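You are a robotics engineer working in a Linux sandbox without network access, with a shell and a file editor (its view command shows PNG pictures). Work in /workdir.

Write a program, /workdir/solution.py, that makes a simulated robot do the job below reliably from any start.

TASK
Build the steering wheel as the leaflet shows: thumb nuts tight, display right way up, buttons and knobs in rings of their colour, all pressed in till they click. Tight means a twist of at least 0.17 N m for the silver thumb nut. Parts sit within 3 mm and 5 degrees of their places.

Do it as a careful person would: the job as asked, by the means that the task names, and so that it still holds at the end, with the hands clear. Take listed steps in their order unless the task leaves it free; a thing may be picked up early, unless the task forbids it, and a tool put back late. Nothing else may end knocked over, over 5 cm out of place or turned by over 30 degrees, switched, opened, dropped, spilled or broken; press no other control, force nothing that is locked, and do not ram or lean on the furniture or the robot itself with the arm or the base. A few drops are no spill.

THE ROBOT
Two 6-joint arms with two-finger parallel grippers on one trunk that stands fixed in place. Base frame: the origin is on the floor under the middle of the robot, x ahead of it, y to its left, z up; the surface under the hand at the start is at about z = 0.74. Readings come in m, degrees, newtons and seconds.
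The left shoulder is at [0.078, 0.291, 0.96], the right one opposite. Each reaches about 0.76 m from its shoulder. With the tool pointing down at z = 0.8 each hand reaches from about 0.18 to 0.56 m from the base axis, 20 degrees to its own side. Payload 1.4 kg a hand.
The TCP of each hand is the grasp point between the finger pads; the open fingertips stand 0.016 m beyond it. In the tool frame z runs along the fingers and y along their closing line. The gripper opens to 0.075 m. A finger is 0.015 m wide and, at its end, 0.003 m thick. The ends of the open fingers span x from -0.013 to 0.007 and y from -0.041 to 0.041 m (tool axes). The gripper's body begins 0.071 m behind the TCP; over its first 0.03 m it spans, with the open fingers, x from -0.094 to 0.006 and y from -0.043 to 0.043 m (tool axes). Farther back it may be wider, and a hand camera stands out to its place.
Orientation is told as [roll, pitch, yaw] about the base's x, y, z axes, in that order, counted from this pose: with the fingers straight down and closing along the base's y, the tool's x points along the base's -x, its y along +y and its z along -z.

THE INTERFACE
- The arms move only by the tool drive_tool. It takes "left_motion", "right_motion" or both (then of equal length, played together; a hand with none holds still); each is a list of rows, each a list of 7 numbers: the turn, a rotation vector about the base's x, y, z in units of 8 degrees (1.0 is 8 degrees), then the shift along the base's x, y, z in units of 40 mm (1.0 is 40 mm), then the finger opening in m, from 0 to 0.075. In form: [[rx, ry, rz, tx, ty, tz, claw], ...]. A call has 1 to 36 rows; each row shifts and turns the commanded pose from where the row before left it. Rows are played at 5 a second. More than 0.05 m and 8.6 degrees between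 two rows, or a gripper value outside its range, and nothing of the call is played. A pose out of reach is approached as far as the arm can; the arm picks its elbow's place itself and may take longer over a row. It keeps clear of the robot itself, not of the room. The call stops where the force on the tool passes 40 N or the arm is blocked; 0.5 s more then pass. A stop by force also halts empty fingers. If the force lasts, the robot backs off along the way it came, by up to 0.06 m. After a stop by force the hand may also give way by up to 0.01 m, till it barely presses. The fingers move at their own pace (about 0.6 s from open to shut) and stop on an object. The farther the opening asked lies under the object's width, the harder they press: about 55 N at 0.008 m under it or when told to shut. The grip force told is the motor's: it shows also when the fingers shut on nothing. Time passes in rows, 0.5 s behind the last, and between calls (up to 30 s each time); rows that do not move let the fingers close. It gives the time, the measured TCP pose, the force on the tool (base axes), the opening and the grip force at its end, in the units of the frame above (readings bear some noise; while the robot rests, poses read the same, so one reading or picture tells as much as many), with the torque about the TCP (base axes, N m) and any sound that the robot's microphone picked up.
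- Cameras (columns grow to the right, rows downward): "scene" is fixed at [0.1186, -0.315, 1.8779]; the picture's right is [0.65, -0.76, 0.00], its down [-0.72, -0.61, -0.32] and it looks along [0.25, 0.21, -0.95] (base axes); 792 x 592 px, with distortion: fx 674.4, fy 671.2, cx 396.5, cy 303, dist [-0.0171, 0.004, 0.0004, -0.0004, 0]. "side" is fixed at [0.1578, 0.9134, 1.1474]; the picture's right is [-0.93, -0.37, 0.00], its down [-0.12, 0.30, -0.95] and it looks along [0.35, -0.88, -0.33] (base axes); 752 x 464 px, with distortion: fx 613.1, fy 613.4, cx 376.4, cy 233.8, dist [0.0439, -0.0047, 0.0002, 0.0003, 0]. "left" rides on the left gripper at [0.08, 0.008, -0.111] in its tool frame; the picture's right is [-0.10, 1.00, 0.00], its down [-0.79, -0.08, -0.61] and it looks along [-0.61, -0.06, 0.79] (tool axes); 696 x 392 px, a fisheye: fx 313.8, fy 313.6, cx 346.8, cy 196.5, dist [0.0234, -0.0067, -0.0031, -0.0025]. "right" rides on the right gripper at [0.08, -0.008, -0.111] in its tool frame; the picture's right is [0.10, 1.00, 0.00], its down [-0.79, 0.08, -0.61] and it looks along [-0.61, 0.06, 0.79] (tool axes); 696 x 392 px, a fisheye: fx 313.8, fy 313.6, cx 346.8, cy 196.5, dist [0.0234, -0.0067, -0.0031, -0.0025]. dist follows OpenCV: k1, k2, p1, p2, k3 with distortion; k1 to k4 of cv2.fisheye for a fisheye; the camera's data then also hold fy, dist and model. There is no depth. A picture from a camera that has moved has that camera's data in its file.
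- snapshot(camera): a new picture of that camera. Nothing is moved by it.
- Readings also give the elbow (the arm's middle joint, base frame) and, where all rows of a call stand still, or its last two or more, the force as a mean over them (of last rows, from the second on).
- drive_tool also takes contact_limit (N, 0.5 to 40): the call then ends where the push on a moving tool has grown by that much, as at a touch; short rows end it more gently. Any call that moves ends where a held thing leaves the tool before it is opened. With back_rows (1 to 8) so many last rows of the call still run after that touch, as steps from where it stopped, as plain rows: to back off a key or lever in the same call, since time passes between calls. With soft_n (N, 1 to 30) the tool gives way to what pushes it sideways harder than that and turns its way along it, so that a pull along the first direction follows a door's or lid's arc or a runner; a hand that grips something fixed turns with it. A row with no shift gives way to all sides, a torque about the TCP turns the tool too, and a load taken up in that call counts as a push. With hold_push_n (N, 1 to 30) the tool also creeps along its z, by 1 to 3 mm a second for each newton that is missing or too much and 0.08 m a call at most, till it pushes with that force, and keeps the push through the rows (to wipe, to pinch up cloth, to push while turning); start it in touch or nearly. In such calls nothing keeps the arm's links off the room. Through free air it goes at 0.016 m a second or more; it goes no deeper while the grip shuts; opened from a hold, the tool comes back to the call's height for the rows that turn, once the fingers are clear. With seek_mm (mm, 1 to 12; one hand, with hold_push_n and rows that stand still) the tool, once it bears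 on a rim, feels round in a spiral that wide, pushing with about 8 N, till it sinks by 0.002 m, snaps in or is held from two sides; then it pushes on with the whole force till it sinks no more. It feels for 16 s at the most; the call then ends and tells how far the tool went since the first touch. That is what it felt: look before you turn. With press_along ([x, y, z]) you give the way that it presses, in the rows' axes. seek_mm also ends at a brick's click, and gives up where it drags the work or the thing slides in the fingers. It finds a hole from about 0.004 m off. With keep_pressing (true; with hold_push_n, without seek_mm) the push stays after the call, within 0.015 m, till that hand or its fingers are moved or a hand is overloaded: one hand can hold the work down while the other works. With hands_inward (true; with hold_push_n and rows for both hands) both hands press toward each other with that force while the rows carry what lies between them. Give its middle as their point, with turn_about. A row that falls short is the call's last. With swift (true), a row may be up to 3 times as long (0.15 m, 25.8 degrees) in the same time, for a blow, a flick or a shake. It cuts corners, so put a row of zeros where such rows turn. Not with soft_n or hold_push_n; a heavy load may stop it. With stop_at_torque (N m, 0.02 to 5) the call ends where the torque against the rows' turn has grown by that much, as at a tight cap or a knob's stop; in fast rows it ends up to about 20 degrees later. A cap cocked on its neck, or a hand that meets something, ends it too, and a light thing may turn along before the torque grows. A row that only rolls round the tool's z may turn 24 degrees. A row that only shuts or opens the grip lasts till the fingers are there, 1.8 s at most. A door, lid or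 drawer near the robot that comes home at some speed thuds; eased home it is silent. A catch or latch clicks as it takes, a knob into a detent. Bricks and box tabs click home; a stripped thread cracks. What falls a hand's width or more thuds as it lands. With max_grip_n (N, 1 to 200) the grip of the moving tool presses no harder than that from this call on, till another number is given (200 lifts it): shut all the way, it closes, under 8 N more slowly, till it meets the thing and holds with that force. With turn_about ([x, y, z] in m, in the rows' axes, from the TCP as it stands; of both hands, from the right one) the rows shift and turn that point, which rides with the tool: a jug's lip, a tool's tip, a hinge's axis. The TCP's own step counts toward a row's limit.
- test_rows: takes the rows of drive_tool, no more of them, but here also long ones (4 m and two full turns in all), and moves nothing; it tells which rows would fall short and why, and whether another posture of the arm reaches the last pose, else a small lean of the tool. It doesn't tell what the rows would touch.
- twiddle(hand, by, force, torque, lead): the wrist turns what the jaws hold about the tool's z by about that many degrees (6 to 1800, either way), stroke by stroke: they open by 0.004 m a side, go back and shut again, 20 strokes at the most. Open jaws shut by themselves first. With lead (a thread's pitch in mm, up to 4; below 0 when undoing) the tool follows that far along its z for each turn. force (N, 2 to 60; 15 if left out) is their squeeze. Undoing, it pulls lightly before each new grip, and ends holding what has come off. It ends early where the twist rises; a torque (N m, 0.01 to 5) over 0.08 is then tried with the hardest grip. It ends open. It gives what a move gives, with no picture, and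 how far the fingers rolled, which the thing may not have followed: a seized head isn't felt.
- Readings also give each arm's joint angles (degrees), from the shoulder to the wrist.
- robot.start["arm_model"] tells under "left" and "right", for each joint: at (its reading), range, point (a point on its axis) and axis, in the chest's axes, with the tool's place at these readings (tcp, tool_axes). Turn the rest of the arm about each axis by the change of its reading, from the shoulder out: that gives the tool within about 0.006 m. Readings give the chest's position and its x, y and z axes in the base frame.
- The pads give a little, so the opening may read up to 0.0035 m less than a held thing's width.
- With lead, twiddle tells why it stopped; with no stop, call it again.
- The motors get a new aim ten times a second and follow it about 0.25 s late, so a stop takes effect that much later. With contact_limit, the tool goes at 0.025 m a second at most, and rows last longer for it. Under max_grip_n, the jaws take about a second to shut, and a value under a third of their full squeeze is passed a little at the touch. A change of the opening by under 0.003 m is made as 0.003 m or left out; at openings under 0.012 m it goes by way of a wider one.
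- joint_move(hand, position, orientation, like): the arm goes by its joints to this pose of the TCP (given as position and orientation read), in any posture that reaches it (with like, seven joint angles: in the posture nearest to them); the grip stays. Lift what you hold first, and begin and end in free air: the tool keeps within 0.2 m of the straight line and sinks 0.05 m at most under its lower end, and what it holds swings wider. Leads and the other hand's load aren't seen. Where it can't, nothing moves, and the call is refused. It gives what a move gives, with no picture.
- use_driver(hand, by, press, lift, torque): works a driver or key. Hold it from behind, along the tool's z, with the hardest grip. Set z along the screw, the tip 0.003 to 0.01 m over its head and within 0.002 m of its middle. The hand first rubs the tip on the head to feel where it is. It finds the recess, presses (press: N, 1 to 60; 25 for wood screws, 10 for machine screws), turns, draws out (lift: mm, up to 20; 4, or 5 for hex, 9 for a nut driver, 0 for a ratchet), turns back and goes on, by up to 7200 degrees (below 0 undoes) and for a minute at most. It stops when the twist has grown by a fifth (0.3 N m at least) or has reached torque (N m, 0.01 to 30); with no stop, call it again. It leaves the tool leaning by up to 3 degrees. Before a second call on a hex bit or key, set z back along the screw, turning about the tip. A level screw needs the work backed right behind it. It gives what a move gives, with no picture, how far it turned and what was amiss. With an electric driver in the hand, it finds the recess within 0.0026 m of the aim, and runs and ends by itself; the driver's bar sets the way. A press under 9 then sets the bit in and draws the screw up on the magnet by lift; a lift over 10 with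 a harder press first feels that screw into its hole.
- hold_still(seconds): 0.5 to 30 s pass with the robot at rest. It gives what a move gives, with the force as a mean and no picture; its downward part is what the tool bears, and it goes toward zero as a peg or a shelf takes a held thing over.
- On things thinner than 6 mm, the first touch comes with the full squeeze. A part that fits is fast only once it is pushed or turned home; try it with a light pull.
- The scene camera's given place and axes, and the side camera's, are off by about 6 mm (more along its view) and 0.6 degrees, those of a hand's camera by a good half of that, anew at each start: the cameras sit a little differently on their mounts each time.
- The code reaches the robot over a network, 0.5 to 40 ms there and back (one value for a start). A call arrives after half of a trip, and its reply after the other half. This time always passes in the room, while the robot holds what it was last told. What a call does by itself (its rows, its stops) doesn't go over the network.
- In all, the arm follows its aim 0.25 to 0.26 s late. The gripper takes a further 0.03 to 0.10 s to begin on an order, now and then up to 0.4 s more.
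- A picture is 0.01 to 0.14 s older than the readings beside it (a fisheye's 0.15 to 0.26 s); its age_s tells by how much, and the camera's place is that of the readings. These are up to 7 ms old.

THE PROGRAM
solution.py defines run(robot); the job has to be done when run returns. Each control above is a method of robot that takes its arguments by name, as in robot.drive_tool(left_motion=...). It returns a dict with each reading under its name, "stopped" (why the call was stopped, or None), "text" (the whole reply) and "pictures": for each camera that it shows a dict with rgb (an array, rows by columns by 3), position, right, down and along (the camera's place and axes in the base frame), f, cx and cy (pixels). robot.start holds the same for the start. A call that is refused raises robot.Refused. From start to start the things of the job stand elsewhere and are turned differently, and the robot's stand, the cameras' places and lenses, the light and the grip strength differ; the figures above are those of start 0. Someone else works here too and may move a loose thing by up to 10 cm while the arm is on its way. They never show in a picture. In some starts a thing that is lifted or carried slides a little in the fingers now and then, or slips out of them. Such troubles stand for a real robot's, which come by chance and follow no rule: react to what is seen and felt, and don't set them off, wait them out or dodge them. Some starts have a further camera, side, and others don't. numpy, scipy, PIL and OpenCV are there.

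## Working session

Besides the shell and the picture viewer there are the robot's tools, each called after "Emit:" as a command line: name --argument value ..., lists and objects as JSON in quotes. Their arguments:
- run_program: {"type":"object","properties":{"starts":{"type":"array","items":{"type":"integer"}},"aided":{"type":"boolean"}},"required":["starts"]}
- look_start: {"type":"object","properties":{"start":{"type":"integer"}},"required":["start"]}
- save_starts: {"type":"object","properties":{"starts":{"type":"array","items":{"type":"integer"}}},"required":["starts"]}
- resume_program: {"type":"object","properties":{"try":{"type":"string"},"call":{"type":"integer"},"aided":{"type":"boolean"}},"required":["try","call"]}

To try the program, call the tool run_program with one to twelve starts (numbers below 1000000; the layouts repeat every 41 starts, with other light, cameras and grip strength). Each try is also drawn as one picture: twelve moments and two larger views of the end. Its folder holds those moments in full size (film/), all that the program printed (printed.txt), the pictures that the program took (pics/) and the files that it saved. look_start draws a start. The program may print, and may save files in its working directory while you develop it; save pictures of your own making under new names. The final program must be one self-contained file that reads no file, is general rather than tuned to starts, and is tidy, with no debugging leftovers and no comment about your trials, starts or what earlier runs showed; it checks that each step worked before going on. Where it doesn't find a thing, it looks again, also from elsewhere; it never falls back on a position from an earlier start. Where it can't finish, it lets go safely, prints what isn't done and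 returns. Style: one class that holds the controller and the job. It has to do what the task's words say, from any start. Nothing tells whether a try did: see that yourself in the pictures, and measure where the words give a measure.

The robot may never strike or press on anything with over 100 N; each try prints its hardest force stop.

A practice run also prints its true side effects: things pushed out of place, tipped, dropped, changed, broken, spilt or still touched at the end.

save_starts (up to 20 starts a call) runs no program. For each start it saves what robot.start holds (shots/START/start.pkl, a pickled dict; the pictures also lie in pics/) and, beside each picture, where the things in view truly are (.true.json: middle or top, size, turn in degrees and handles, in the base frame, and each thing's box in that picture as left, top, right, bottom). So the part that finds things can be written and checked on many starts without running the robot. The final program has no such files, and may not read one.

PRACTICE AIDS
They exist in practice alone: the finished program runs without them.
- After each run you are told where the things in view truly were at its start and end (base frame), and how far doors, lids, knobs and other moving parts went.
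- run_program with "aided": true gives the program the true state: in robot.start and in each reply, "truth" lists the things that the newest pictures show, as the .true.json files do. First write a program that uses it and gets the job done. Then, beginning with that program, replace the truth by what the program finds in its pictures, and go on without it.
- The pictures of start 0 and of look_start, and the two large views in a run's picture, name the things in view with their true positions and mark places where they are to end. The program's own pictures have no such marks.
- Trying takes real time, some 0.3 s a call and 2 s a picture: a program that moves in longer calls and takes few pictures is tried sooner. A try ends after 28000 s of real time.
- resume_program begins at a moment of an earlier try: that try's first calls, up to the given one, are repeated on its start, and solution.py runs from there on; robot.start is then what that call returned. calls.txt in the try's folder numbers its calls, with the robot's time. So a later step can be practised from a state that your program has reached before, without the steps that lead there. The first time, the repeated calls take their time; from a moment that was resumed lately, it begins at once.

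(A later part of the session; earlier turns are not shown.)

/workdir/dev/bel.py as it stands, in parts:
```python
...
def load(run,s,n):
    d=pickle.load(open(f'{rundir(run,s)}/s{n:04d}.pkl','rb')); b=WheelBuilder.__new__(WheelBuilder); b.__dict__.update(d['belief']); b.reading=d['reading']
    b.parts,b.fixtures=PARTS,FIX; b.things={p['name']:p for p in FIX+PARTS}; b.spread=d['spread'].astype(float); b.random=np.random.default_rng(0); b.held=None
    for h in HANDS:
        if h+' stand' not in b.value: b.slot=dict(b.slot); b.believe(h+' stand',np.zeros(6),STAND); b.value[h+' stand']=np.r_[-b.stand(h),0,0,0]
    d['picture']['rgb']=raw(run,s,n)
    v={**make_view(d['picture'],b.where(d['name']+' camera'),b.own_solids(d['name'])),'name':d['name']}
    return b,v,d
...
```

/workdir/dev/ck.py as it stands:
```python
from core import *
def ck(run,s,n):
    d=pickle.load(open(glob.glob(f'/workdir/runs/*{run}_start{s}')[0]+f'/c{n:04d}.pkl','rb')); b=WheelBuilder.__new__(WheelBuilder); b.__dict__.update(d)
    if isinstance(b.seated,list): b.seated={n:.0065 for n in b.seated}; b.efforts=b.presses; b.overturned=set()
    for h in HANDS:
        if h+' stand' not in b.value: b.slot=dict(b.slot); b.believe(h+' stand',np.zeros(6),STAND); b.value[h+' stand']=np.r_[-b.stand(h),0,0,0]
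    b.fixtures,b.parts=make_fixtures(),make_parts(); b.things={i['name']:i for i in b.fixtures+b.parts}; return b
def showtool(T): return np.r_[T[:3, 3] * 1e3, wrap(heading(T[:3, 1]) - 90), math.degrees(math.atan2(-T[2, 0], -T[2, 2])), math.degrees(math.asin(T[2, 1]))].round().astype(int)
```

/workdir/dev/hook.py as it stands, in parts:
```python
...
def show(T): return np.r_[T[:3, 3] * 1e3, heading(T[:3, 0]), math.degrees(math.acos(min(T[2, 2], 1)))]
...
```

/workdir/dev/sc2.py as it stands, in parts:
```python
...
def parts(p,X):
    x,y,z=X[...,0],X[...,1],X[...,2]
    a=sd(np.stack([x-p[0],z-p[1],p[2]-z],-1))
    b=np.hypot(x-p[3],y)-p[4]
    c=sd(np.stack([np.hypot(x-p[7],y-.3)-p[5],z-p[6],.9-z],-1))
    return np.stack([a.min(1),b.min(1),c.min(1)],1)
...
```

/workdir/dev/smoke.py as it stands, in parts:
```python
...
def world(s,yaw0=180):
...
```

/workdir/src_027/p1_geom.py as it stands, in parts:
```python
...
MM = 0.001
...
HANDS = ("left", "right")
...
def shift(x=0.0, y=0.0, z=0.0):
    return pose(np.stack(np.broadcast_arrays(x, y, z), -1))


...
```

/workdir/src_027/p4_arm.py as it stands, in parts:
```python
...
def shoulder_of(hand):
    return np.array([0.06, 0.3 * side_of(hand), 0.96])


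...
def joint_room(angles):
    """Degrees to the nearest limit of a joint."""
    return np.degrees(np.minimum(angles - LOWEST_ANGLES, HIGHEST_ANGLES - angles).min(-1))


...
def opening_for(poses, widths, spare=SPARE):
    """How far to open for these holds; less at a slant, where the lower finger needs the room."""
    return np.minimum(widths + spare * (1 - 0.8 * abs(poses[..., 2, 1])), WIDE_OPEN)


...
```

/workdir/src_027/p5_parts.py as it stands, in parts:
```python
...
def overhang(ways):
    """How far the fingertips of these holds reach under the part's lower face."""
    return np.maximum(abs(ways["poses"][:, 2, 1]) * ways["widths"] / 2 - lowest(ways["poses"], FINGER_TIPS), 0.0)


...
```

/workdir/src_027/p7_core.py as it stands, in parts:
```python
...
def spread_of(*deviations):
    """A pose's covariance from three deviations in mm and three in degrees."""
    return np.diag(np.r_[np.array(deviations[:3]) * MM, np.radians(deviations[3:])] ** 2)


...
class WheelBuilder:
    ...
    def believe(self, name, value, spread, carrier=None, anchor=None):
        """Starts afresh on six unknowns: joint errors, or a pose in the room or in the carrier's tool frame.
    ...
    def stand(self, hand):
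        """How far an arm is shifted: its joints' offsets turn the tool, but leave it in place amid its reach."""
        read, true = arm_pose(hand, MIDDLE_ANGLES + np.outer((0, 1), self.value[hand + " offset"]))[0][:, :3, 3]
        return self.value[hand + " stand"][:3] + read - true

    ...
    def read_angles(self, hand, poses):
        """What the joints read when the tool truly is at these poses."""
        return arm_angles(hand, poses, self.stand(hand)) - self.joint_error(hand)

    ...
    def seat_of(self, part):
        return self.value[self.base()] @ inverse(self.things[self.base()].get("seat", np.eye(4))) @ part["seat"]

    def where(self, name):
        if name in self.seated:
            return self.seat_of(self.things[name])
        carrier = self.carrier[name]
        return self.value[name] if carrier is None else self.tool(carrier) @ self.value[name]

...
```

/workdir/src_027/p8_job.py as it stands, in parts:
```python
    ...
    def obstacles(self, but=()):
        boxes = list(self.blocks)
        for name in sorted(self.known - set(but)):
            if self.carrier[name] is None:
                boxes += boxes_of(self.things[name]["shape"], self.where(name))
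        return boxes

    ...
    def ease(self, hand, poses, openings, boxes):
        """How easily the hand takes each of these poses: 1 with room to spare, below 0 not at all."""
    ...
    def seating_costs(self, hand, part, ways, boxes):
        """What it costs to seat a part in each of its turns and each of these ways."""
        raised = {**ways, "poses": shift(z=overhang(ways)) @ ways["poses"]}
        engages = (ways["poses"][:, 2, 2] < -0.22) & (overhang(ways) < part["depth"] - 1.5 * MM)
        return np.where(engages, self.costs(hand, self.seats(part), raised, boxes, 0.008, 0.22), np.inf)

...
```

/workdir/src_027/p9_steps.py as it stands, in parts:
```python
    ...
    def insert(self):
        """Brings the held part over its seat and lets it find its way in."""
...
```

```bash
cd /workdir; dev/L 027 14 308 331 170; dev/L 027 14 483 504 170 | grep -v "see . wheel"
```

```text
[308] d r n19 t572 [498 -125 832 112 2 0] e68 {'swift': True} F [1.3 1.3 0.3] tz -0.04 w35.8 g0 
[309] d r n17 t576 [498 -122 831 -66 2 -1] e65 {'swift': True, 'stop_at_torque': 0.24} F [1.2 -0.2 2.2] tz 0.03 w20.8 g28 
[310] d r n19 t581 [498 -125 830 112 2 0] e68 {'swift': True} F [3. 1.1 -0.8] tz -0.03 w35.8 g0 
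[311] d r n17 t585 [498 -122 829 -66 3 -1] e65 {'swift': True, 'stop_at_torque': 0.24} F [2.4 -0.6 0.] tz 0.01 w20.8 g21 
[312] d r n19 t589 [498 -125 830 112 2 0] e68 {'swift': True} F [2.8 1. -0.8] tz -0.03 w35.8 g0 
[313] d r n17 t593 [498 -123 830 -66 2 -1] e65 {'swift': True, 'stop_at_torque': 0.24} F [2.6 1. 0.1] tz 0.06 w20.8 g27 
[314] d r n19 t598 [498 -124 831 112 2 0] e68 {'swift': True} F [2.4 1.3 0.1] tz -0.01 w35.8 g0 
[315] d r n17 t602 [498 -122 830 -66 2 -1] e65 {'swift': True, 'stop_at_torque': 0.24} F [4. 0.3 0.5] tz 0.04 w20.8 g21 
[316] d r n19 t606 [498 -124 833 112 2 0] e67 {'swift': True} F [0. 0. -0.2] tz -0.04 w35.8 g0 
[317] d r n17 t610 [498 -123 831 -66 2 -1] e65 {'swift': True, 'stop_at_torque': 0.24} F [2. -0.2 1.2] tz 0.06 w20.8 g22 
[318] d r n19 t614 [497 -125 830 112 2 0] e68 {'swift': True} F [1.5 0.7 0.8] tz 0.02 w35.8 g0 
[319] d r n17 t618 [498 -122 830 -66 2 -1] e65 {'swift': True, 'stop_at_torque': 0.24} F [1.3 0.4 0.] tz 0.04 w20.8 g26 
[320] d r n14 t621 [498 -125 830 42 2 -1] e50 {'swift': True} F [2.6 0.1 0.5] tz 0.0 w35.8 g0 
[321] d r n8 t624 [497 -124 831 33 2 0] e50 {'swift': True} F [-4.2 -2.5 0.7] tz 0.05 w21.8 g57 
[322] d r n4 t625 [498 -125 831 24 2 -1] e48 {'swift': True} F [1.6 0.3 -0.4] tz 0.02 w21.8 g57 
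[323] d r n4 t626 [497 -124 831 14 2 0] e49 {'swift': True} F [2.9 0.3 1.3] tz 0.03 w21.8 g57 
[324] d r n4 t628 [498 -124 831 4 2 0] e49 {'swift': True} F [-4.4 -2.4 0.6] tz 0.04 w21.8 g57 
[325] d r n14 t631 [497 -125 830 112 2 0] e67 {'swift': True} F [1. 0.9 -1.] tz -0.02 w35.5 g0 
[326] d r n17 t635 [505 -131 829 -53 5 -1] e62 {'swift': True, 'stop_at_torque': 0.24} F [-1.9 -0.2 -0.8] tz -0.03 w18.6 g2 row 15: the held thing left the tool 
[327] d r n1 t636 [505 -131 829 -53 5 -1] e61 F [-1. -0.6 -0.4] tz 0.0 w35.5 g0 
[328] d r n6 t638 [506 -130 868 -53 5 -1] e54 F [-0.8 -0.9 -0.3] tz -0.03 w35.5 g0 
[330] see r wheel plate ok 0.95 n439 [0.6 1.8 0.8 0. -0.2 0.2] sd [3.6 3.4 3.5 0.4 0.7 0.6] | true [498 -95 800] y-89 t0 bel-true [0.9 -2.1 -0.3] y-90 t0
[330] seen_at_seat -> (([-0.3, -0.4, -0.5, 0.6, 0.1, 0.1]), '| true [497 -122 816] y83 t0 bel-true [1. -2.1 0.] y-90 t0')
[330] TROUBLE in tighten the thumb nut 1 is not tight
[330] recover 
[331] d r n6 t641 [506 -131 911 -53 5 0] e44 F [-3. -1.1 -0.1] tz 0.02 w35.5 g0 
[331] ==== thumb nut 2 t641
[331] plan -> right cost 0.05 tool [377 -101 759 5 16 0] rel pitch 16 w22.0 seat
[483] seen_at_seat -> (([-0.1, 0.3, -0. , -0.4, 0.6, 0.]), '| true [461 -95 816] y-123 t0 bel-true [1.2 -2.1 -0.] y-90 t0')
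[483] ==== thumb nut 1 t1003
[483] plan_strokes -> ('right', 'pitch 2', 22, 90)
[484] d r n5 t1005 [499 -125 880 23 3 0] e37 F [-4.1 -1.4 0.] tz 0.0 w36.5 g0 
[487] d r n8 t1009 [495 -125 852 23 1 0] e43 {'contact_limit': 15} F [2.5 0.4 0.] tz 0.01 w36.5 g0 
[490] d r n5 t1012 [497 -124 841 22 2 0] e46 {'contact_limit': 15} F [0.7 0.6 -0.9] tz 0.03 w36.5 g0 
[491] d r n6 t1013 [498 -123 831 22 2 0] e48 {'contact_limit': 15} F [0.5 0.4 -0.6] tz 0.03 w36.5 g0 
[492] d r n8 t1015 [498 -124 832 41 2 0] e49 {'swift': True} F [-2.1 -0.9 -0.9] tz -0.04 w36.5 g0 
[493] d r n7 t1017 [501 -124 834 33 3 0] e48 {'swift': True} F [0.5 -0.2 1.] tz 0.02 w36.5 g0 
[494] d r n4 t1019 [499 -123 832 23 3 0] e48 {'swift': True} F [-2. 0.5 -0.9] tz 0.0 w36.5 g0 
[495] d r n4 t1020 [498 -123 831 13 2 0] e48 {'swift': True} F [-1. 0. -1.] tz 0.03 w36.5 g0 
[496] d r n4 t1021 [499 -123 831 3 2 0] e48 {'swift': True} F [2.3 0.9 0.5] tz 0.01 w36.5 g0 
[497] d r n10 t1024 [499 -126 832 46 2 -1] e50 {'swift': True} F [1.1 0.8 -0.5] tz -0.03 w36.5 g0 
[498] d r n8 t1026 [498 -125 832 1 2 0] e50 {'swift': True, 'stop_at_torque': 0.24} F [2.1 -0.2 1.7] tz 0.41 w21.4 g34 
[499] d r n9 t1028 [499 -125 831 41 2 0] e49 {'swift': True} F [3.4 0.3 0.] tz -0.05 w36.5 g0 
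[500] d r n7 t1030 [498 -126 831 37 2 0] e48 {'swift': True} F [-2.8 -2.4 -0.2] tz 0.55 w21.8 g57 
[501] d r n1 t1031 [499 -123 833 33 2 0] e48 F [-0.8 -0.5 -0.5] tz 0.03 w35.5 g0 
[502] d r n6 t1033 [502 -121 876 33 3 0] e38 F [-3.5 -1.1 0.] tz 0.0 w35.5 g0 
[504] seen_at_seat -> (([0. , 0.1, -0.8, -0.3, 0.5, 0.]), '| true [497 -122 816] y76 t0 bel-true [1.3 -1.9 -0.1] y-90 t0')
[504] ==== thumb nut 2 t1034
[504] plan_strokes -> ('right', 'pitch 10', 28, 90)
```

```bash
cd /workdir; s=43; grep -n "====\|TROUBLE" runs/027_start$s/log.txt | cut -d: -f2- | tr '\n' ';' | sed 's/==== //g; s/TROUBLE in//g; s/ t[0-9]*;/;/g' | cut -c1-3000; echo; for s in 43 7 10 14; do grep -B9 "TROUBLE in tighten" runs/027_start$s/log.txt | grep "swift" | sed 's/  */ /g; s/\[ /[/g; s/{.swift.: True//' | cut -c1-170; echo; done
```

```text
[3] left grip aside;[41] right grip aside;[64] paddle bar ;[113] spacer ;[135] spacer ;[167] wheel plate ;[202] clamp plate ;[237] thumb nut 1 ;[340]  tighten the thumb nut 1 is not tight;[341] thumb nut 2 ;[445]  tighten the thumb nut 2 is not tight;[446] thumb nut 3 ;[541] thumb nut 1 ;[557]  tighten the thumb nut 1 is not tight;[558] thumb nut 2 ;[582] thumb nut 1 ;[598]  tighten the thumb nut 1 is not tight;[599] white button ;[620] white button ;[654] blue button ;[688] yellow button ;[741]  advance the yellow button did not click;[742] orange button ;[751]  approach the orange button does not show under the fingers;[752] red button ;[792] green button ;[816] green button ;[838] green button ;[860] green button ;[881] green button ;[891]  pick the fingers met something beside the green button;[892] yellow button ;[911] orange button ;[944] green button ;[965] green button ;[985] green button ;[1006] green button ;[1027] green button ;[1048] green button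 ;[1069] green button ;[1103] purple knob ;[1143] gold knob ;[1178] display ;[1203] display ;[1225] display ;[1246] display ;[1267] display ;[1288] display ;[1309] display ;[1330] display ;[1351] display ;[1372] display ;[1393] display ;[1414] display ;[1435] display ;[1456] display ;[1477] display ;[1498] display ;[1519] display ;[1540] display ;[1561] display ;[1582] left grip ;[1617] right grip ;[1638] right grip ;[1698] display ;[1720] display ;[1741] display ;[1762] display ;[1783] display ;[1804] display ;[1825] display ;[1846] display ;[1867] display ;[1888] display ;[1909] display ;[1930] display ;[1951] display ;[1972] display ;[1993] display ;[2014] display ;[2035] display ;[2056] display ;[2077] display ;

[332] d r n19 t722 [592 -19 828 -16 46 0] e53 , 'stop_at_torque': 0.24} F [-0.5 -1.6 -0.7] tz 0.05 w20.5 g21 
[333] d r n20 t727 [598 -28 831 72 46 0] e50 } F [-4.1 -1.5 1.3] tz -0.03 w35.7 g0 
[334] d r n19 t732 [594 -20 832 -15 47 0] e54 , 'stop_at_torque': 0.24} F [-0.9 -3. 0.1] tz 0.41 w20.5 g27 
[335] d r n20 t736 [597 -29 832 72 46 0] e51 } F [-2.9 -1. 0.5] tz 0.0 w35.7 g0 
[336] d r n19 t741 [600 -15 841 -12 49 3] e59 , 'stop_at_torque': 0.24} F [0.1 0.1 1.2] tz 0.0 w16.0 g0 row 18: the held thing left the tool 
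[438] d l n4 t1056 [577 41 822 -27 41 -2] e76 } F [-12.1 7. 13.1] tz -0.08 w14.8 g1 
[439] d l n4 t1057 [580 42 821 -36 42 -4] e75 } F [-13.7 9.6 10. ] tz 0.07 w15.2 g4 
[440] d l n4 t1059 [582 44 819 -46 42 -4] e72 } F [-11.8 8.6 6.6] tz 0.07 w14.4 g0 
[441] d l n17 t1063 [572 50 822 18 43 9] e51 } F [-14.1 5.9 5.7] tz -0.12 w35.3 g0 
[442] d l n19 t1064 [574 46 820 9 42 5] e63 , 'stop_at_torque': 0.24} F [-4.5 2.1 0.3] tz -0.05 w17.5 g0 row 7: the force on the tool passed its limit at 40 N (the readin
[550] d r n5 t1387 [592 -25 827 28 45 0] e75 } F [0.7 1.3 0.5] tz 0.06 w36.5 g0 
[551] d r n4 t1388 [595 -23 832 18 47 0] e74 } F [1.1 -0.3 0.9] tz 0.03 w36.5 g0 
[552] d r n4 t1390 [595 -21 833 8 46 0] e71 } F [-2.8 -2.4 0. ] tz 0.05 w36.5 g0 
[553] d r n13 t1393 [598 -27 833 52 46 0] e68 } F [-2.2 -0.1 0.6] tz -0.05 w36.5 g0 
[554] d r n12 t1396 [601 -20 838 4 48 1] e70 , 'stop_at_torque': 0.24} F [-0.3 -0.6 0.6] tz 0.03 w16.7 g0 row 12: the held thing left the tool 
[591] d r n5 t1465 [594 -25 827 28 46 0] e75 } F [1.7 1.4 1.6] tz 0.01 w36.1 g0 
[592] d r n4 t1466 [596 -23 832 19 47 0] e74 } F [-2.3 -1.5 0.1] tz 0.0 w36.1 g0 
[593] d r n4 t1468 [594 -22 832 9 46 0] e71 } F [-1.5 -1. 0.8] tz 0.01 w36.1 g0 
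[594] d r n13 t1471 [597 -28 832 52 46 -1] e69 } F [-2.3 -0.1 0.5] tz -0.03 w36.1 g0 
[595] d r n12 t1475 [600 -21 837 3 48 0] e69 , 'stop_at_torque': 0.24} F [1.3 -0.6 2.1] tz 0.05 w16.3 g3 row 12: the held thing left the tool 

[261] d r n4 t546 [546 -122 833 22 23 0] e71 } F [-2.5 -2.7 1.4] tz 0.11 w21.9 g52 
[262] d r n4 t547 [546 -122 833 12 23 0] e71 } F [0.2 -0.2 7. ] tz 0.2 w21.9 g51 
[263] d r n4 t549 [546 -122 833 3 23 0] e71 } F [-3.3 -2. 3.1] tz 0.27 w21.9 g51 
[264] d r n16 t552 [549 -126 832 95 22 0] e48 } F [-2.5 -0.5 0.6] tz 0.02 w35.7 g0 
[265] d r n20 t556 [557 -119 833 16 26 1] e72 , 'stop_at_torque': 0.24} F [1.3 -0.1 0.3] tz 0.01 w17.3 g3 row 12: the held thing left the tool 

[270] d r n23 t582 [546 -17 832 -34 39 1] e52 , 'stop_at_torque': 0.24} F [-0.9 -2.8 -0.2] tz 0.03 w22.1 g30 
[271] d r n24 t588 [551 -26 832 95 38 0] e50 } F [-0.2 -0.3 0.8] tz -0.03 w36.0 g0 
[272] d r n23 t593 [547 -17 833 -34 39 1] e51 , 'stop_at_torque': 0.24} F [-0.5 -1.4 0.6] tz 0.02 w20.6 g19 
[273] d r n24 t598 [551 -26 833 95 38 0] e49 } F [-0.9 -0.9 0.2] tz -0.05 w35.5 g0 
[274] d r n23 t604 [554 -21 836 -33 41 1] e54 , 'stop_at_torque': 0.24} F [2.8 2.2 2.9] tz 0.01 w17.3 g3 row 23: the held thing left the tool 
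[357] d l n23 t848 [552 40 830 -92 38 1] e53 , 'stop_at_torque': 0.24} F [-2.3 -0.5 -1.9] tz 0.05 w21.4 g25 
[358] d l n24 t854 [545 31 831 36 38 0] e46 } F [-2.1 2.9 -0.3] tz -0.02 w36.5 g0 
[359] d l n23 t859 [553 40 831 -92 38 1] e52 , 'stop_at_torque': 0.24} F [-2.5 -0.6 0.4] tz 0.04 w21.8 g30 
[360] d l n24 t865 [547 32 833 36 39 0] e46 } F [-0.9 0.8 0.5] tz -0.01 w35.8 g0 
[361] d l n23 t869 [553 33 835 -80 40 1] e66 , 'stop_at_torque': 0.24} F [-2.7 -1.7 0.9] tz 0.02 w17.3 g1 row 20: the held thing left the tool 
[462] d l n4 t1131 [545 -16 827 -32 42 1] e81 } F [0.1 0.2 0.1] tz 0.03 w35.8 g0 
[463] d l n4 t1132 [547 -17 829 -42 42 0] e81 } F [-1.3 0.6 -0.3] tz 0.02 w35.8 g0 
[464] d l n4 t1133 [549 -17 831 -52 43 1] e79 } F [-3.3 1.2 -0.2] tz 0.02 w35.8 g0 
[465] d l n13 t1136 [546 -21 832 -9 42 0] e75 } F [-0.4 1.6 0.4] tz -0.05 w35.8 g0 
[466] d l n12 t1139 [554 -20 836 -46 44 0] e80 , 'stop_at_torque': 0.24} F [-1.5 -0.2 1.5] tz 0.04 w17.8 g0 row 10: the held thing left the tool 

[322] d r n4 t625 [498 -125 831 24 2 -1] e48 } F [1.6 0.3 -0.4] tz 0.02 w21.8 g57 
[323] d r n4 t626 [497 -124 831 14 2 0] e49 } F [2.9 0.3 1.3] tz 0.03 w21.8 g57 
[324] d r n4 t628 [498 -124 831 4 2 0] e49 } F [-4.4 -2.4 0.6] tz 0.04 w21.8 g57 
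[325] d r n14 t631 [497 -125 830 112 2 0] e67 } F [1. 0.9 -1. ] tz -0.02 w35.5 g0 
[326] d r n17 t635 [505 -131 829 -53 5 -1] e62 , 'stop_at_torque': 0.24} F [-1.9 -0.2 -0.8] tz -0.03 w18.6 g2 row 15: the held thing left the tool 
[399] d r n17 t804 [498 -68 831 -60 11 1] e57 , 'stop_at_torque': 0.24} F [-2.9 -1.5 -0.6] tz 0.04 w20.5 g27 
[400] d r n19 t808 [497 -72 831 118 10 0] e56 } F [0.2 1. 0.1] tz -0.04 w35.5 g0 
[401] d r n17 t812 [498 -68 830 -60 11 1] e57 , 'stop_at_torque': 0.24} F [-2.5 -2. 0.2] tz 0.04 w21.1 g32 
[402] d r n19 t817 [499 -71 832 118 10 0] e56 } F [-2.9 -0.3 0.4] tz -0.03 w35.8 g0 
[403] d r n17 t819 [509 -67 830 3 14 1] e58 , 'stop_at_torque': 0.24} F [2.6 -1.2 -0.9] tz 0.05 w18.2 g0 row 12: the held thing left the tool 
```

```bash
cd /workdir; dev/K 027 43 1178 1290 170 | grep "plan\|====\|spot"; dev/K 027 43 792 1103 170 | grep "plan\|====\|TROUB"
```

```text
[1178] ==== display t2499
[1178] plan -> right cost 3.01 tool [640 -395 769 42 49 4] rel pitch 49 w62.8 ROUGH -29 4
[1181] spot r display 0.96 p0.97 e0.99 r-1 [642 -387 752 -109 0] | true [640 -386 756] y-108 t0 bel-true [2.4 -0.7 -0.] y-109 t0
[1184] plan -> right cost 3.02 tool [639 -395 769 42 49 4] rel pitch 49 w63.6 ROUGH -29 4
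[1196] plan_load -> sqTrue w43.7 place [400 234 748 -120 0] tool [399 231 765 58 51 2]
[1203] ==== display t2545
[1203] plan -> left cost 2.08 tool [400 234 765 60 0 0] rel pitch 0 w43.0 ROUGH 0 0
[1206] spot l display 0.84 p0.87 e0.97 r0 [398 236 748 -120 0] | true [398 235 752] y-120 t0 bel-true [-0.2 1. -0.] y-120 t0
[1208] plan -> left cost 2.09 tool [399 235 765 60 0 0] rel pitch 0 w43.1 ROUGH -0 0
[1217] plan_load -> sqTrue w43.3 place [400 234 748 160 0] tool [402 232 765 -20 0 1]
[1225] ==== display t2592
[1225] plan -> left cost 2.02 tool [400 234 765 -18 0 0] rel pitch 0 w43.8 ROUGH 2 0
[1227] spot l display 0.77 p0.83 e0.93 r0 [399 235 748 160 0] | true [397 232 752] y161 t0 bel-true [1.6 3.2 -0.] y160 t0
[1229] plan -> left cost 2.03 tool [401 234 765 -18 0 0] rel pitch 0 w43.8 ROUGH 2 0
[1238] plan_load -> sqTrue w43.3 place [472 234 748 180 0] tool [473 233 764 0 0 0]
[1246] ==== display t2626
[1246] plan -> left cost 2.02 tool [472 234 765 0 0 0] rel pitch 0 w43.0 ROUGH 0 0
[1248] spot l display 0.80 p0.86 e0.93 r0 [471 234 748 180 0] | true [469 231 752] y-180 t0 bel-true [2.2 2.5 -0.] y180 t0
[1250] plan -> left cost 2.03 tool [473 234 765 0 0 0] rel pitch 0 w43.1 ROUGH 0 0
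[1259] plan_load -> sqTrue w43.3 place [400 234 748 160 0] tool [401 233 764 -20 0 0]
[1267] ==== display t2660
[1267] plan -> left cost 2.02 tool [400 234 765 -18 0 0] rel pitch 0 w43.8 ROUGH 2 0
[1269] spot l display 0.78 p0.83 e0.94 r0 [398 235 748 160 0] | true [395 232 752] y161 t0 bel-true [3.3 2.8 -0.] y160 t0
[1271] plan -> left cost 2.03 tool [400 234 765 -18 0 0] rel pitch 0 w43.7 ROUGH 2 0
[1280] plan_load -> sqTrue w43.3 place [400 234 748 160 0] tool [401 233 765 -19 0 1]
[1288] ==== display t2693
[1288] plan -> left cost 2.02 tool [400 234 765 -18 0 0] rel pitch 0 w43.8 ROUGH 2 0
[1290] spot l display 0.80 p0.85 e0.94 r0 [398 235 748 161 0] | true [394 232 752] y161 t0 bel-true [4.1 3. -0.] y161 t0
[792] ==== green button t1817
[792] plan -> right cost 1.39 tool [320 163 758 9 19 0] rel pitch 102 w18.0 relay
[797] plan -> right cost 1.45 tool [319 163 759 5 20 0] rel pitch 110 w18.0 relay
[809] plan_load -> sqTrue w16.3 place [436 -324 749 0 73] tool [435 -324 761 0 39 0]
[816] ==== green button t1872
[816] plan -> right cost 0.37 tool [448 -324 760 0 -11 0] rel pitch 62 w18.0 seat
[820] plan -> right cost 1.34 tool [451 -322 756 1 -10 0] rel pitch 78 w18.0 relay
[829] plan_load -> sqTrue w16.7 place [400 -270 749 0 73] tool [402 -270 760 0 3 0]
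[838] ==== green button t1912
[838] plan -> right cost 0.33 tool [412 -270 760 0 -15 0] rel pitch 58 w18.0 seat
[842] plan -> right cost 1.34 tool [409 -280 757 -1 -12 0] rel pitch 78 w18.0 relay
[851] plan_load -> sqTrue w16.3 place [400 -270 749 0 73] tool [400 -270 760 0 6 0]
[860] ==== green button t1949
[860] plan -> right cost 0.33 tool [412 -270 760 0 -15 0] rel pitch 58 w18.0 seat
[864] plan -> right cost 1.35 tool [410 -264 757 -1 -9 0] rel pitch 82 w18.0 relay
[873] plan_load -> sqTrue w16.7 place [400 -270 749 0 73] tool [401 -270 759 0 11 0]
[881] ==== green button t1988
[881] plan -> right cost 0.34 tool [412 -270 760 0 -15 0] rel pitch 58 w18.0 seat
[885] plan -> right cost 0.63 tool [415 -269 757 2 -19 0] rel pitch 66 w18.0 seat
[891] TROUBLE in pick the fingers met something beside the green button
[892] ==== yellow button t2006
[911] ==== orange button t2037
[911] plan -> right cost 1.56 tool [385 -182 758 62 20 0] rel pitch 70 w18.0 relay
[918] plan -> right cost 0.57 tool [354 -270 756 -116 -35 0] rel pitch 54 w18.0 seat
[927] plan_load -> sqTrue w16.3 seat
[944] ==== green button t2100
[944] plan -> right cost 1.35 tool [406 -269 758 2 9 0] rel pitch 98 w18.0 relay
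[948] plan -> right cost 1.35 tool [406 -269 758 2 9 0] rel pitch 98 w18.0 relay
[957] plan_load -> sqTrue w16.3 place [400 -270 749 0 73] tool [400 -270 759 0 26 0]
[965] ==== green button t2142
[965] plan -> right cost 1.14 tool [412 -270 760 0 -15 0] rel pitch 58 w18.0 seat
[969] plan -> right cost 1.35 tool [408 -272 758 1 12 0] rel pitch 102 w18.0 relay
[978] plan_load -> sqTrue w16.3 place [400 -270 749 0 73] tool [400 -270 759 0 30 0]
[985] ==== green button t2179
[985] plan -> right cost 1.14 tool [412 -270 760 0 -15 0] rel pitch 58 w18.0 seat
[989] plan -> right cost 1.34 tool [407 -264 758 7 8 0] rel pitch 94 w18.0 relay
[998] plan_load -> sqTrue w16.3 place [400 -270 749 0 73] tool [400 -270 758 0 23 0]
[1006] ==== green button t2218
[1006] plan -> right cost 1.14 tool [412 -270 760 0 -15 0] rel pitch 58 w18.0 seat
[1010] plan -> right cost 1.35 tool [408 -269 758 1 12 0] rel pitch 98 w18.0 relay
[1019] plan_load -> sqTrue w16.3 place [400 -270 749 0 73] tool [400 -270 758 0 26 0]
[1027] ==== green button t2256
[1027] plan -> right cost 1.14 tool [412 -270 760 0 -15 0] rel pitch 58 w18.0 seat
[1031] plan -> right cost 1.35 tool [409 -270 758 1 11 0] rel pitch 98 w18.0 relay
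[1040] plan_load -> sqTrue w16.3 place [400 -270 749 0 73] tool [401 -270 760 0 27 0]
[1048] ==== green button t2295
[1048] plan -> right cost 1.14 tool [412 -270 760 0 -15 0] rel pitch 58 w18.0 seat
[1052] plan -> right cost 1.35 tool [408 -269 758 1 12 0] rel pitch 102 w18.0 relay
[1061] plan_load -> sqTrue w16.3 place [400 -270 749 0 73] tool [398 -270 758 0 29 0]
[1069] ==== green button t2335
[1069] plan -> right cost 1.14 tool [412 -270 760 0 -15 0] rel pitch 58 w18.0 seat
[1073] plan -> right cost 1.15 tool [415 -270 760 2 -16 0] rel pitch 58 w18.0 seat
[1082] plan_load -> sqTrue w16.3 seat
[1103] ==== purple knob t2390
[1103] plan -> right cost 0.21 tool [584 -338 771 -6 36 0] rel pitch 36 w22.0 seat
```

```bash
cd /workdir; cat > /tmp/t.py <<'E'
import sys; sys.path.insert(0,'/workdir/dev')
from ck import *
np.set_printoptions(precision=2,suppress=True,linewidth=200)
b=ck('027',43,1225); p=b.things['display']; W=p['holds']
for h in HANDS:
    print(h,np.degrees(b.value[h+' offset']),b.stand(h)*1e3)
    raised=shift(z=overhang(W))@W['poses']; P=b.seat_of(p)@raised
    room=np.minimum(*(joint_room(b.read_angles(h, shift(z=r)@P)) for r in (0,.035)))
    e=b.ease(h,P,opening_for(P,W['widths'],.008),b.obstacles(['display']))
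    eng=(W["poses"][:, 2, 2] < -0.22) & (overhang(W) < p["depth"] - 1.5 * MM)
    for i in list(np.argsort(-e)[:6])+list(np.argsort(-room)[:4]): print(showtool(P[i]),'room %.1f ease %.2f'%(room[i],e[i]),eng[i],np.degrees(b.read_angles(h,P[i])).round(), 'w%.1f'%(W['widths'][i]*1e3))
E
python /tmp/t.py; python - <<'E'
import glob,json,pickle
import numpy as np
from collections import Counter
C={}
for s in range(41):
    for f in sorted(glob.glob(f'/workdir/shots/{s}/pics/*.true.json')):
        d=json.load(open(f))
        for t in (d if isinstance(d,list) else d['things']):
            if 'jig' in t['name']: C[s]=tuple(np.round(t['centre'][:2],3))
print(C)
E
```

```text
left [ 0.37  0.45  0.47 -0.81 -1.14 -1.76] [1.85 3.74 4.06]
[649  12 824 -91  56  22] room 3.8 ease 0.24 False [-18.  72. -50.  27. -46.  68.] w46.8
[648  11 825 -91  52  22] room 0.0 ease 0.00 False [-20.  73. -53.  31. -41.  68.] w46.8
[647   9 826 -83  44  22] room 5.7 ease -0.02 False [-23.  69. -47.  28. -27.  60.] w47.8
[647  10 824 -83  48  18] room -0.6 ease -0.04 True [-22.  72. -53.  31. -33.  59.] w47.8
[648   9 826 -87  44  22] room -1.4 ease -0.09 False [-22.  71. -53.  33. -30.  64.] w47.3
[647   9 825 -83  44  20] room -1.8 ease -0.11 True [-23.  71. -53.  33. -28.  60.] w47.8
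[647  12 825 -83  56  22] room 20.3 ease -1.02 False [-20.  66. -35.  13. -39.  59.] w47.8
[647  12 824 -83  56  20] room 16.6 ease -1.08 True [-20.  67. -39.  16. -40.  58.] w47.8
[647  11 825 -83  52  22] room 16.6 ease -0.92 False [-21.  66. -38.  18. -35.  59.] w47.8
[648  12 825 -87  56  22] room 13.6 ease -0.66 False [-19.  69. -42.  19. -43.  63.] w47.3
right [ 0.04  0.21  0.49 -1.37 -1.46 -0.37] [-1.69  3.12  3.65]
[648  -6 824  89  56 -22] room 5.3 ease 0.31 False [ 18.  72. -49.  26.  47. -64.] w46.8
[648  -5 825  89  52 -22] room 1.2 ease 0.04 False [ 19.  73. -52.  30.  43. -64.] w46.8
[647  -2 826  81  44 -22] room 4.8 ease -0.02 False [ 23.  69. -48.  28.  28. -56.] w47.8
[647  -3 824  81  48 -18] room -0.8 ease -0.05 True [ 21.  72. -53.  31.  34. -55.] w47.8
[648  -6 824  89  56 -20] room -1.9 ease -0.12 True [ 18.  75. -55.  30.  48. -63.] w46.8
[647  -2 826  85  44 -22] room -2.1 ease -0.13 False [ 22.  72. -53.  33.  31. -60.] w47.3
[647  -5 825  81  56 -22] room 20.6 ease -1.02 False [ 20.  66. -35.  12.  41. -55.] w47.8
[647  -5 824  81  56 -20] room 17.0 ease -1.08 True [ 19.  67. -38.  15.  41. -54.] w47.8
[647  -4 825  81  52 -22] room 16.6 ease -0.91 False [ 21.  66. -39.  17.  36. -56.] w47.8
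[648  -5 825  85  56 -22] room 14.3 ease -0.66 False [ 19.  68. -41.  18.  44. -59.] w47.3
{}
```

```bash
cd /workdir; cat dev/far.py; cat dev/smoke.py | head -70; ls dev
```

```text
import sys
sys.path.insert(0,'/workdir/dev')
from smoke import *
for s in sys.argv[1:]:
    b=world(int(s))
    for p in b.parts:
        n=p['name']
        if n not in b.known: continue
        c=b.centre(p); h=min(HANDS,key=lambda h:np.linalg.norm(c-shoulder_of(h))); out=(c-shoulder_of(h))[:2]; d=np.linalg.norm(out)
        if d>0.585:
            w=b.plan(p,False); T=b.where(n)
            if w is None or w['cost']>3.2: print(s,n,'d%.0f'%(d*1e3),'yaw%.0f'%wrap(heading(T[:3,0])-heading(np.r_[out,0])),'tilt%.0f z%.0f'%(show(T)[4],T[2,3]*1e3),None if w is None else '%.1f'%w['cost'],flush=True)
"""runs the job against a perfect stand-in robot without pictures"""
import sys,os,pickle,glob,json,time
os.makedirs('/tmp/smoke',exist_ok=True); os.chdir('/tmp/smoke')
exec(compile(''.join(open(f).read() for f in sorted(glob.glob('/workdir/src/p*.py')))+'\n'+open('/workdir/dev/hook.py').read(),'src','exec'))
PICS=False
def truth(s):
    seen={}
    for f in sorted(glob.glob(f'/workdir/shots/{s}/pics/*.true.json')):
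        d=json.load(open(f))
        for t in (d if isinstance(d,list) else d['things']): seen[(t['name'],tuple(t['centre']))]=t
    return list(seen.values())
class Fake:
    class Refused(Exception): pass
    def __init__(s,st): s.start=st; s.T={h:told_tool(st,h) for h in HANDS}; s.w={h:.075 for h in HANDS}; s.t=0; s.b=None; s.n=0; s.worst=9
    def drive_tool(s,**k):
        h='left' if 'left_motion' in k else 'right'; m=3 if k.get('swift') else 1; r={'stopped':None}
        assert 1<=len(k[h+'_motion'])<=36
        for row in k[h+'_motion']:
            row=np.array(row); assert np.linalg.norm(row[:3])*8<8.6*m and np.linalg.norm(row[3:6])*.04<.05*m and 0<=row[6]<=.075,row
            s.T[h]=nudge(s.T[h],np.r_[row[3:6]*.04,np.radians(row[:3]*8)]); s.w[h]=row[6]; s.t+=.2
            if joint_room(arm_angles(h,s.T[h]))<-1: say('BEYOND',np.degrees(arm_angles(h,s.T[h])))
        s.t+=.5
        if len(k[h+'_motion'])==3 and not np.any(np.abs(k[h+'_motion'][2][:6])>1e-9) and s.b.pressing: r['heard']='snap'
        for g in HANDS:
            r[g+'_position']=s.T[g][:3,3]; r[g+'_orientation']=Rotation.from_matrix((s.T[g]@TOOL_DOWN)[:3,:3]).as_euler('xyz',degrees=True)
            r[g+'_grip_width']=(.021 if .012<s.w[g]<.02 else s.w[g]) if s.w[g]>0 else s.want; r[g+'_gripper_force']=24; r[g+'_contact_force']=[0,0,0]; r[g+'_torque']=[0,0,.5*(0<s.w[g]<.016)]
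        r['time']=s.t; s.last=r; return r
    def hold_still(s,seconds): return {k:v for k,v in s.last.items() if k!='heard'}
def world(s,yaw0=180):
    st=pickle.load(open(f'/workdir/shots/{s}/start.pkl','rb')); f=Fake(st); f.want=.02; b=WheelBuilder(f); out,b.bare=pickle.load(open(f'/workdir/dev/worlds/world{s}.pkl','rb')); L=truth(s)
    if 'jig' not in out:
        J={0:(.487,-.043),8:(.44,-.11),12:(.49,-.05),20:(.44,-.14),21:(.44,-.04),24:(.44,.0),33:(.49,-.1),37:(.44,-.1),34:(.49,0)}[s]; out['jig']=shift(*J,TABLE)@spin('z',-90)
    for n,d in (('rack',shift(0,-.198)),('tray',shift(.31,.01)),('leaflet',shift(0,.195)@b.fixtures[3]['rests'][0])): out.setdefault(n,out['jig']@d)
    for p in b.parts:
        n=p['name']
        if n not in NAMES: continue
        t=[t for t in L if t['name']==NAMES[n][0]][int(n[-1])-1 if 'nut' in n else 0]
        if t['tilt']>30: out[n]=pose(t['centre'])@spin('z',t['yaw']+yaw0)@spin('y',t['tilt'])@shift(z=-.0005)
        else: out[n]=pose(t['centre'])@spin('z',t['yaw'])@pose(-np.array(NAMES[n][1])*MM)
    b.known=set(out)
    for n,P in out.items(): b.believe(n,P,spread_of(1,1,1,1,1,1))
    b.snap=lambda c:{'name':c}; b.observe=lambda *a,**k:True; b.measure=lambda *a,**k:{'merit':1.0}
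    b.inspect=lambda h,p:b.look_at(h,b.centre(p)); b.search=lambda items:None
    b.seen_at_seat=lambda h,p:np.r_[0,0,.0065*(p['kind']=='nut' and p['name'] not in b.efforts),0,0,0]; b.height_over_seat=lambda:0.0
    pick=b.pick
    def pick2(p,w):
        f.want=(w['widths'] if 'lying' in w else p['holds']['widths'][0] if not is_round(p) or abs(w['poses'][2,1])<.6 else w['widths'])-.001; pick(p,w)
    b.pick=pick2; f.b=b; b.pressing=False; press=b.press
    def press2(h,m): b.pressing=True; press(h,m); b.pressing=False
    b.press=press2
    return b
if __name__=='__main__':
    for s in sys.argv[1:]:
        _log=open(f'log{s}.txt','w'); _state['fails']={}; t=time.time(); b=world(int(s)); b.run(); print(s,'robot time %.0f'%b.reading['time'],'calls',_state['calls'],'cpu %.0f'%(time.time()-t),flush=True)
K
L
M
__pycache__
aid.py
aid2.py
bel.py
cal.pkl
cal1.py
cal2.py
cam.py
cf.py
ck.py
core.py
d1.py
d2.py
d3.py
drags.py
e1.py
e2.py
e3.py
e4.py
e5.py
e6.py
e7.py
e8.py
e9.py
ed.py
ex.py
far.py
g1.py
g2.py
g3.py
g4.py
g5.py
g6.py
g7.py
g8.py
g9.py
gq.py
gr.py
gripviews.pkl
gv.py
hook.py
ins.py
ins2.py
ins3.py
ins4.pkl
ins4.py
ins5.py
ins6.py
j1.py
j3.py
jig.pkl
jig3.pkl
jigcmp.py
jigs.pkl
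kin.py
kin0.py
lb.py
lf.py
lg.py
lj.py
lj2.py
lj3.py
ls.py
lw.py
lw2.py
m2.py
mont.py
nuts.py
p1.py
p2.py
p3.py
p4.py
p5.py
p6.py
p7.py
p8.py
probe
q1.py
q2.py
r1.py
recal.py
s2.py
sc.py
sc2.py
sc3.py
scan.py
sheet.py
smoke.py
st.py
t1.py
t2.py
t3.py
t4.py
t5.py
tab.py
tcperr.py
tcpfit.py
tcpfit2.py
tcpfit3.py
track.py
wheel.pkl
worlds
x1.py
x1f.py
z1.py
```

```bash
cd /workdir; cat > /tmp/t.py <<'E'
import sys; sys.path.insert(0,'/workdir/dev')
from smoke import *
for s in range(41):
    b=world(s); p=b.things['display']
    for q in b.parts[:-3]: b.seated[q['name']]=0; b.believe(q['name'],b.where('jig')@q['seat'],spread_of(1,1,1,1,1,1))
    J=b.where('jig'); W=p['holds']
    c=[b.seating_costs(h,p,W,b.obstacles(['display']))[0]+W['fault'] for h in HANDS]
    print(s,show(J).round()[[0,1,3]],'d',[round(np.linalg.norm((b.seat_of(p)[:3,3]-shoulder_of(h))[:2])*1e3) for h in HANDS],['%.1f'%x.min() for x in c], showtool((b.seat_of(p)@W['poses'])[np.minimum(*c).argmin()]).round()[3:])
E
python /tmp/t.py
```

```text
0 [487. -43. -90.] d [597, 552] ['0.5', '0.3'] [90. 40.  0.]
1 [ 447. -435. -136.] d [890, 466] ['inf', '0.1'] [44.  8. -0.]
2 [593.  17. -90.] d [659, 674] ['inf', 'inf'] [-90. -28.   0.]
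3 [ 489. -139.  -90.] d [659, 517] ['0.9', '0.2'] [90. 28.  0.]
4 [576. -61. -90.] d [681, 625] ['inf', '1.0'] [ 82.  48. -12.]
5 [496. -91. -90.] d [633, 540] ['0.6', '0.3'] [90. 36. -0.]
6 [473.  24. -91.] d [550, 574] ['0.3', '0.4'] [-91.  36.  -0.]
7 [533. -97. -90.] d [667, 573] ['1.7', '0.5'] [82. 40. -4.]
8 [ 441. -115.  -91.] d [607, 480] ['0.4', '0.1'] [89.  8. -0.]
9 [538. -86. -90.] d [664, 581] ['1.4', '0.5'] [82. 40. -6.]
10 [547.   3. -90.] d [624, 627] ['0.7', '0.7'] [82. 48. -8.]
11 [580. -83. -89.] d [697, 621] ['inf', '1.0'] [ 83.  48. -12.]
12 [505. -50. -90.] d [616, 565] ['0.6', '0.4'] [90. 40. -4.]
13 [ 538. -148.  -90.] d [701, 560] ['inf', '0.5'] [86. 32. -8.]
14 [484. -81. -89.] d [617, 533] ['0.5', '0.2'] [91. 32. -0.]
15 [547. -32. -90.] d [642, 611] ['1.0', '0.7'] [82. 48. -6.]
16 [598.  48. -90.] d [651, 693] ['inf', 'inf'] [-90. -28.   0.]
17 [493.  46. -90.] d [557, 605] ['0.4', '0.5'] [-90.  40.   0.]
18 [ 540. -136.  -90.] d [695, 566] ['inf', '0.5'] [82. 36. -6.]
19 [547. -32. -90.] d [641, 611] ['1.0', '0.7'] [82. 48. -6.]
20 [ 448. -143.  -90.] d [632, 476] ['0.5', '0.1'] [90.  8. -0.]
21 [440. -40. -90.] d [558, 513] ['0.2', '0.1'] [90. 20.  0.]
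22 [489.  18. -90.] d [566, 585] ['0.4', '0.4'] [-90.  44.   0.]
23 [493.  44. -91.] d [558, 603] ['0.4', '0.5'] [-91.  36.   4.]
24 [440.   0. -90.] d [534, 534] ['0.2', '0.2'] [-90.  28.   0.]
25 [484.  65. -90.] d [540, 608] ['0.3', '0.5'] [-90.  36.  -0.]
26 [583.  60. -89.] d [632, 688] ['1.2', 'inf'] [-81.  48.  12.]
27 [479.  55. -91.] d [540, 597] ['0.2', '0.4'] [-91.  32.  -0.]
28 [ 493. -149.  -90.] d [669, 518] ['1.3', '0.2'] [90. 28. -0.]
29 [ 500. -102.  -90.] d [643, 540] ['0.7', '0.3'] [90. 40. -0.]
30 [579. -37. -90.] d [672, 638] ['inf', '1.3'] [ 82.  44. -16.]
31 [536.  47. -90.] d [594, 640] ['0.6', '0.9'] [-82.  44.   6.]
32 [ 540. -153.  -90.] d [706, 562] ['inf', '0.5'] [82. 36. -6.]
33 [ 490. -100.  -90.] d [634, 531] ['0.6', '0.2'] [90. 32.  0.]
34 [499.   7. -91.] d [581, 588] ['0.5', '0.5'] [-91.  40.   6.]
35 [590.  -8. -91.] d [668, 660] ['inf', 'inf'] [-91. -28.   0.]
36 [488.   6. -90.] d [572, 578] ['0.4', '0.4'] [90. 40. -4.]
37 [442. -98. -91.] d [597, 487] ['0.4', '0.1'] [89. 12. -0.]
38 [ 589. -139.  -91.] d [737, 612] ['inf', '1.1'] [ 81.  48. -12.]
39 [589. -49. -90.] d [686, 642] ['inf', '1.5'] [ 82.  40. -20.]
40 [585. -37. -91.] d [677, 643] ['inf', '1.3'] [ 81.  44. -16.]
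```

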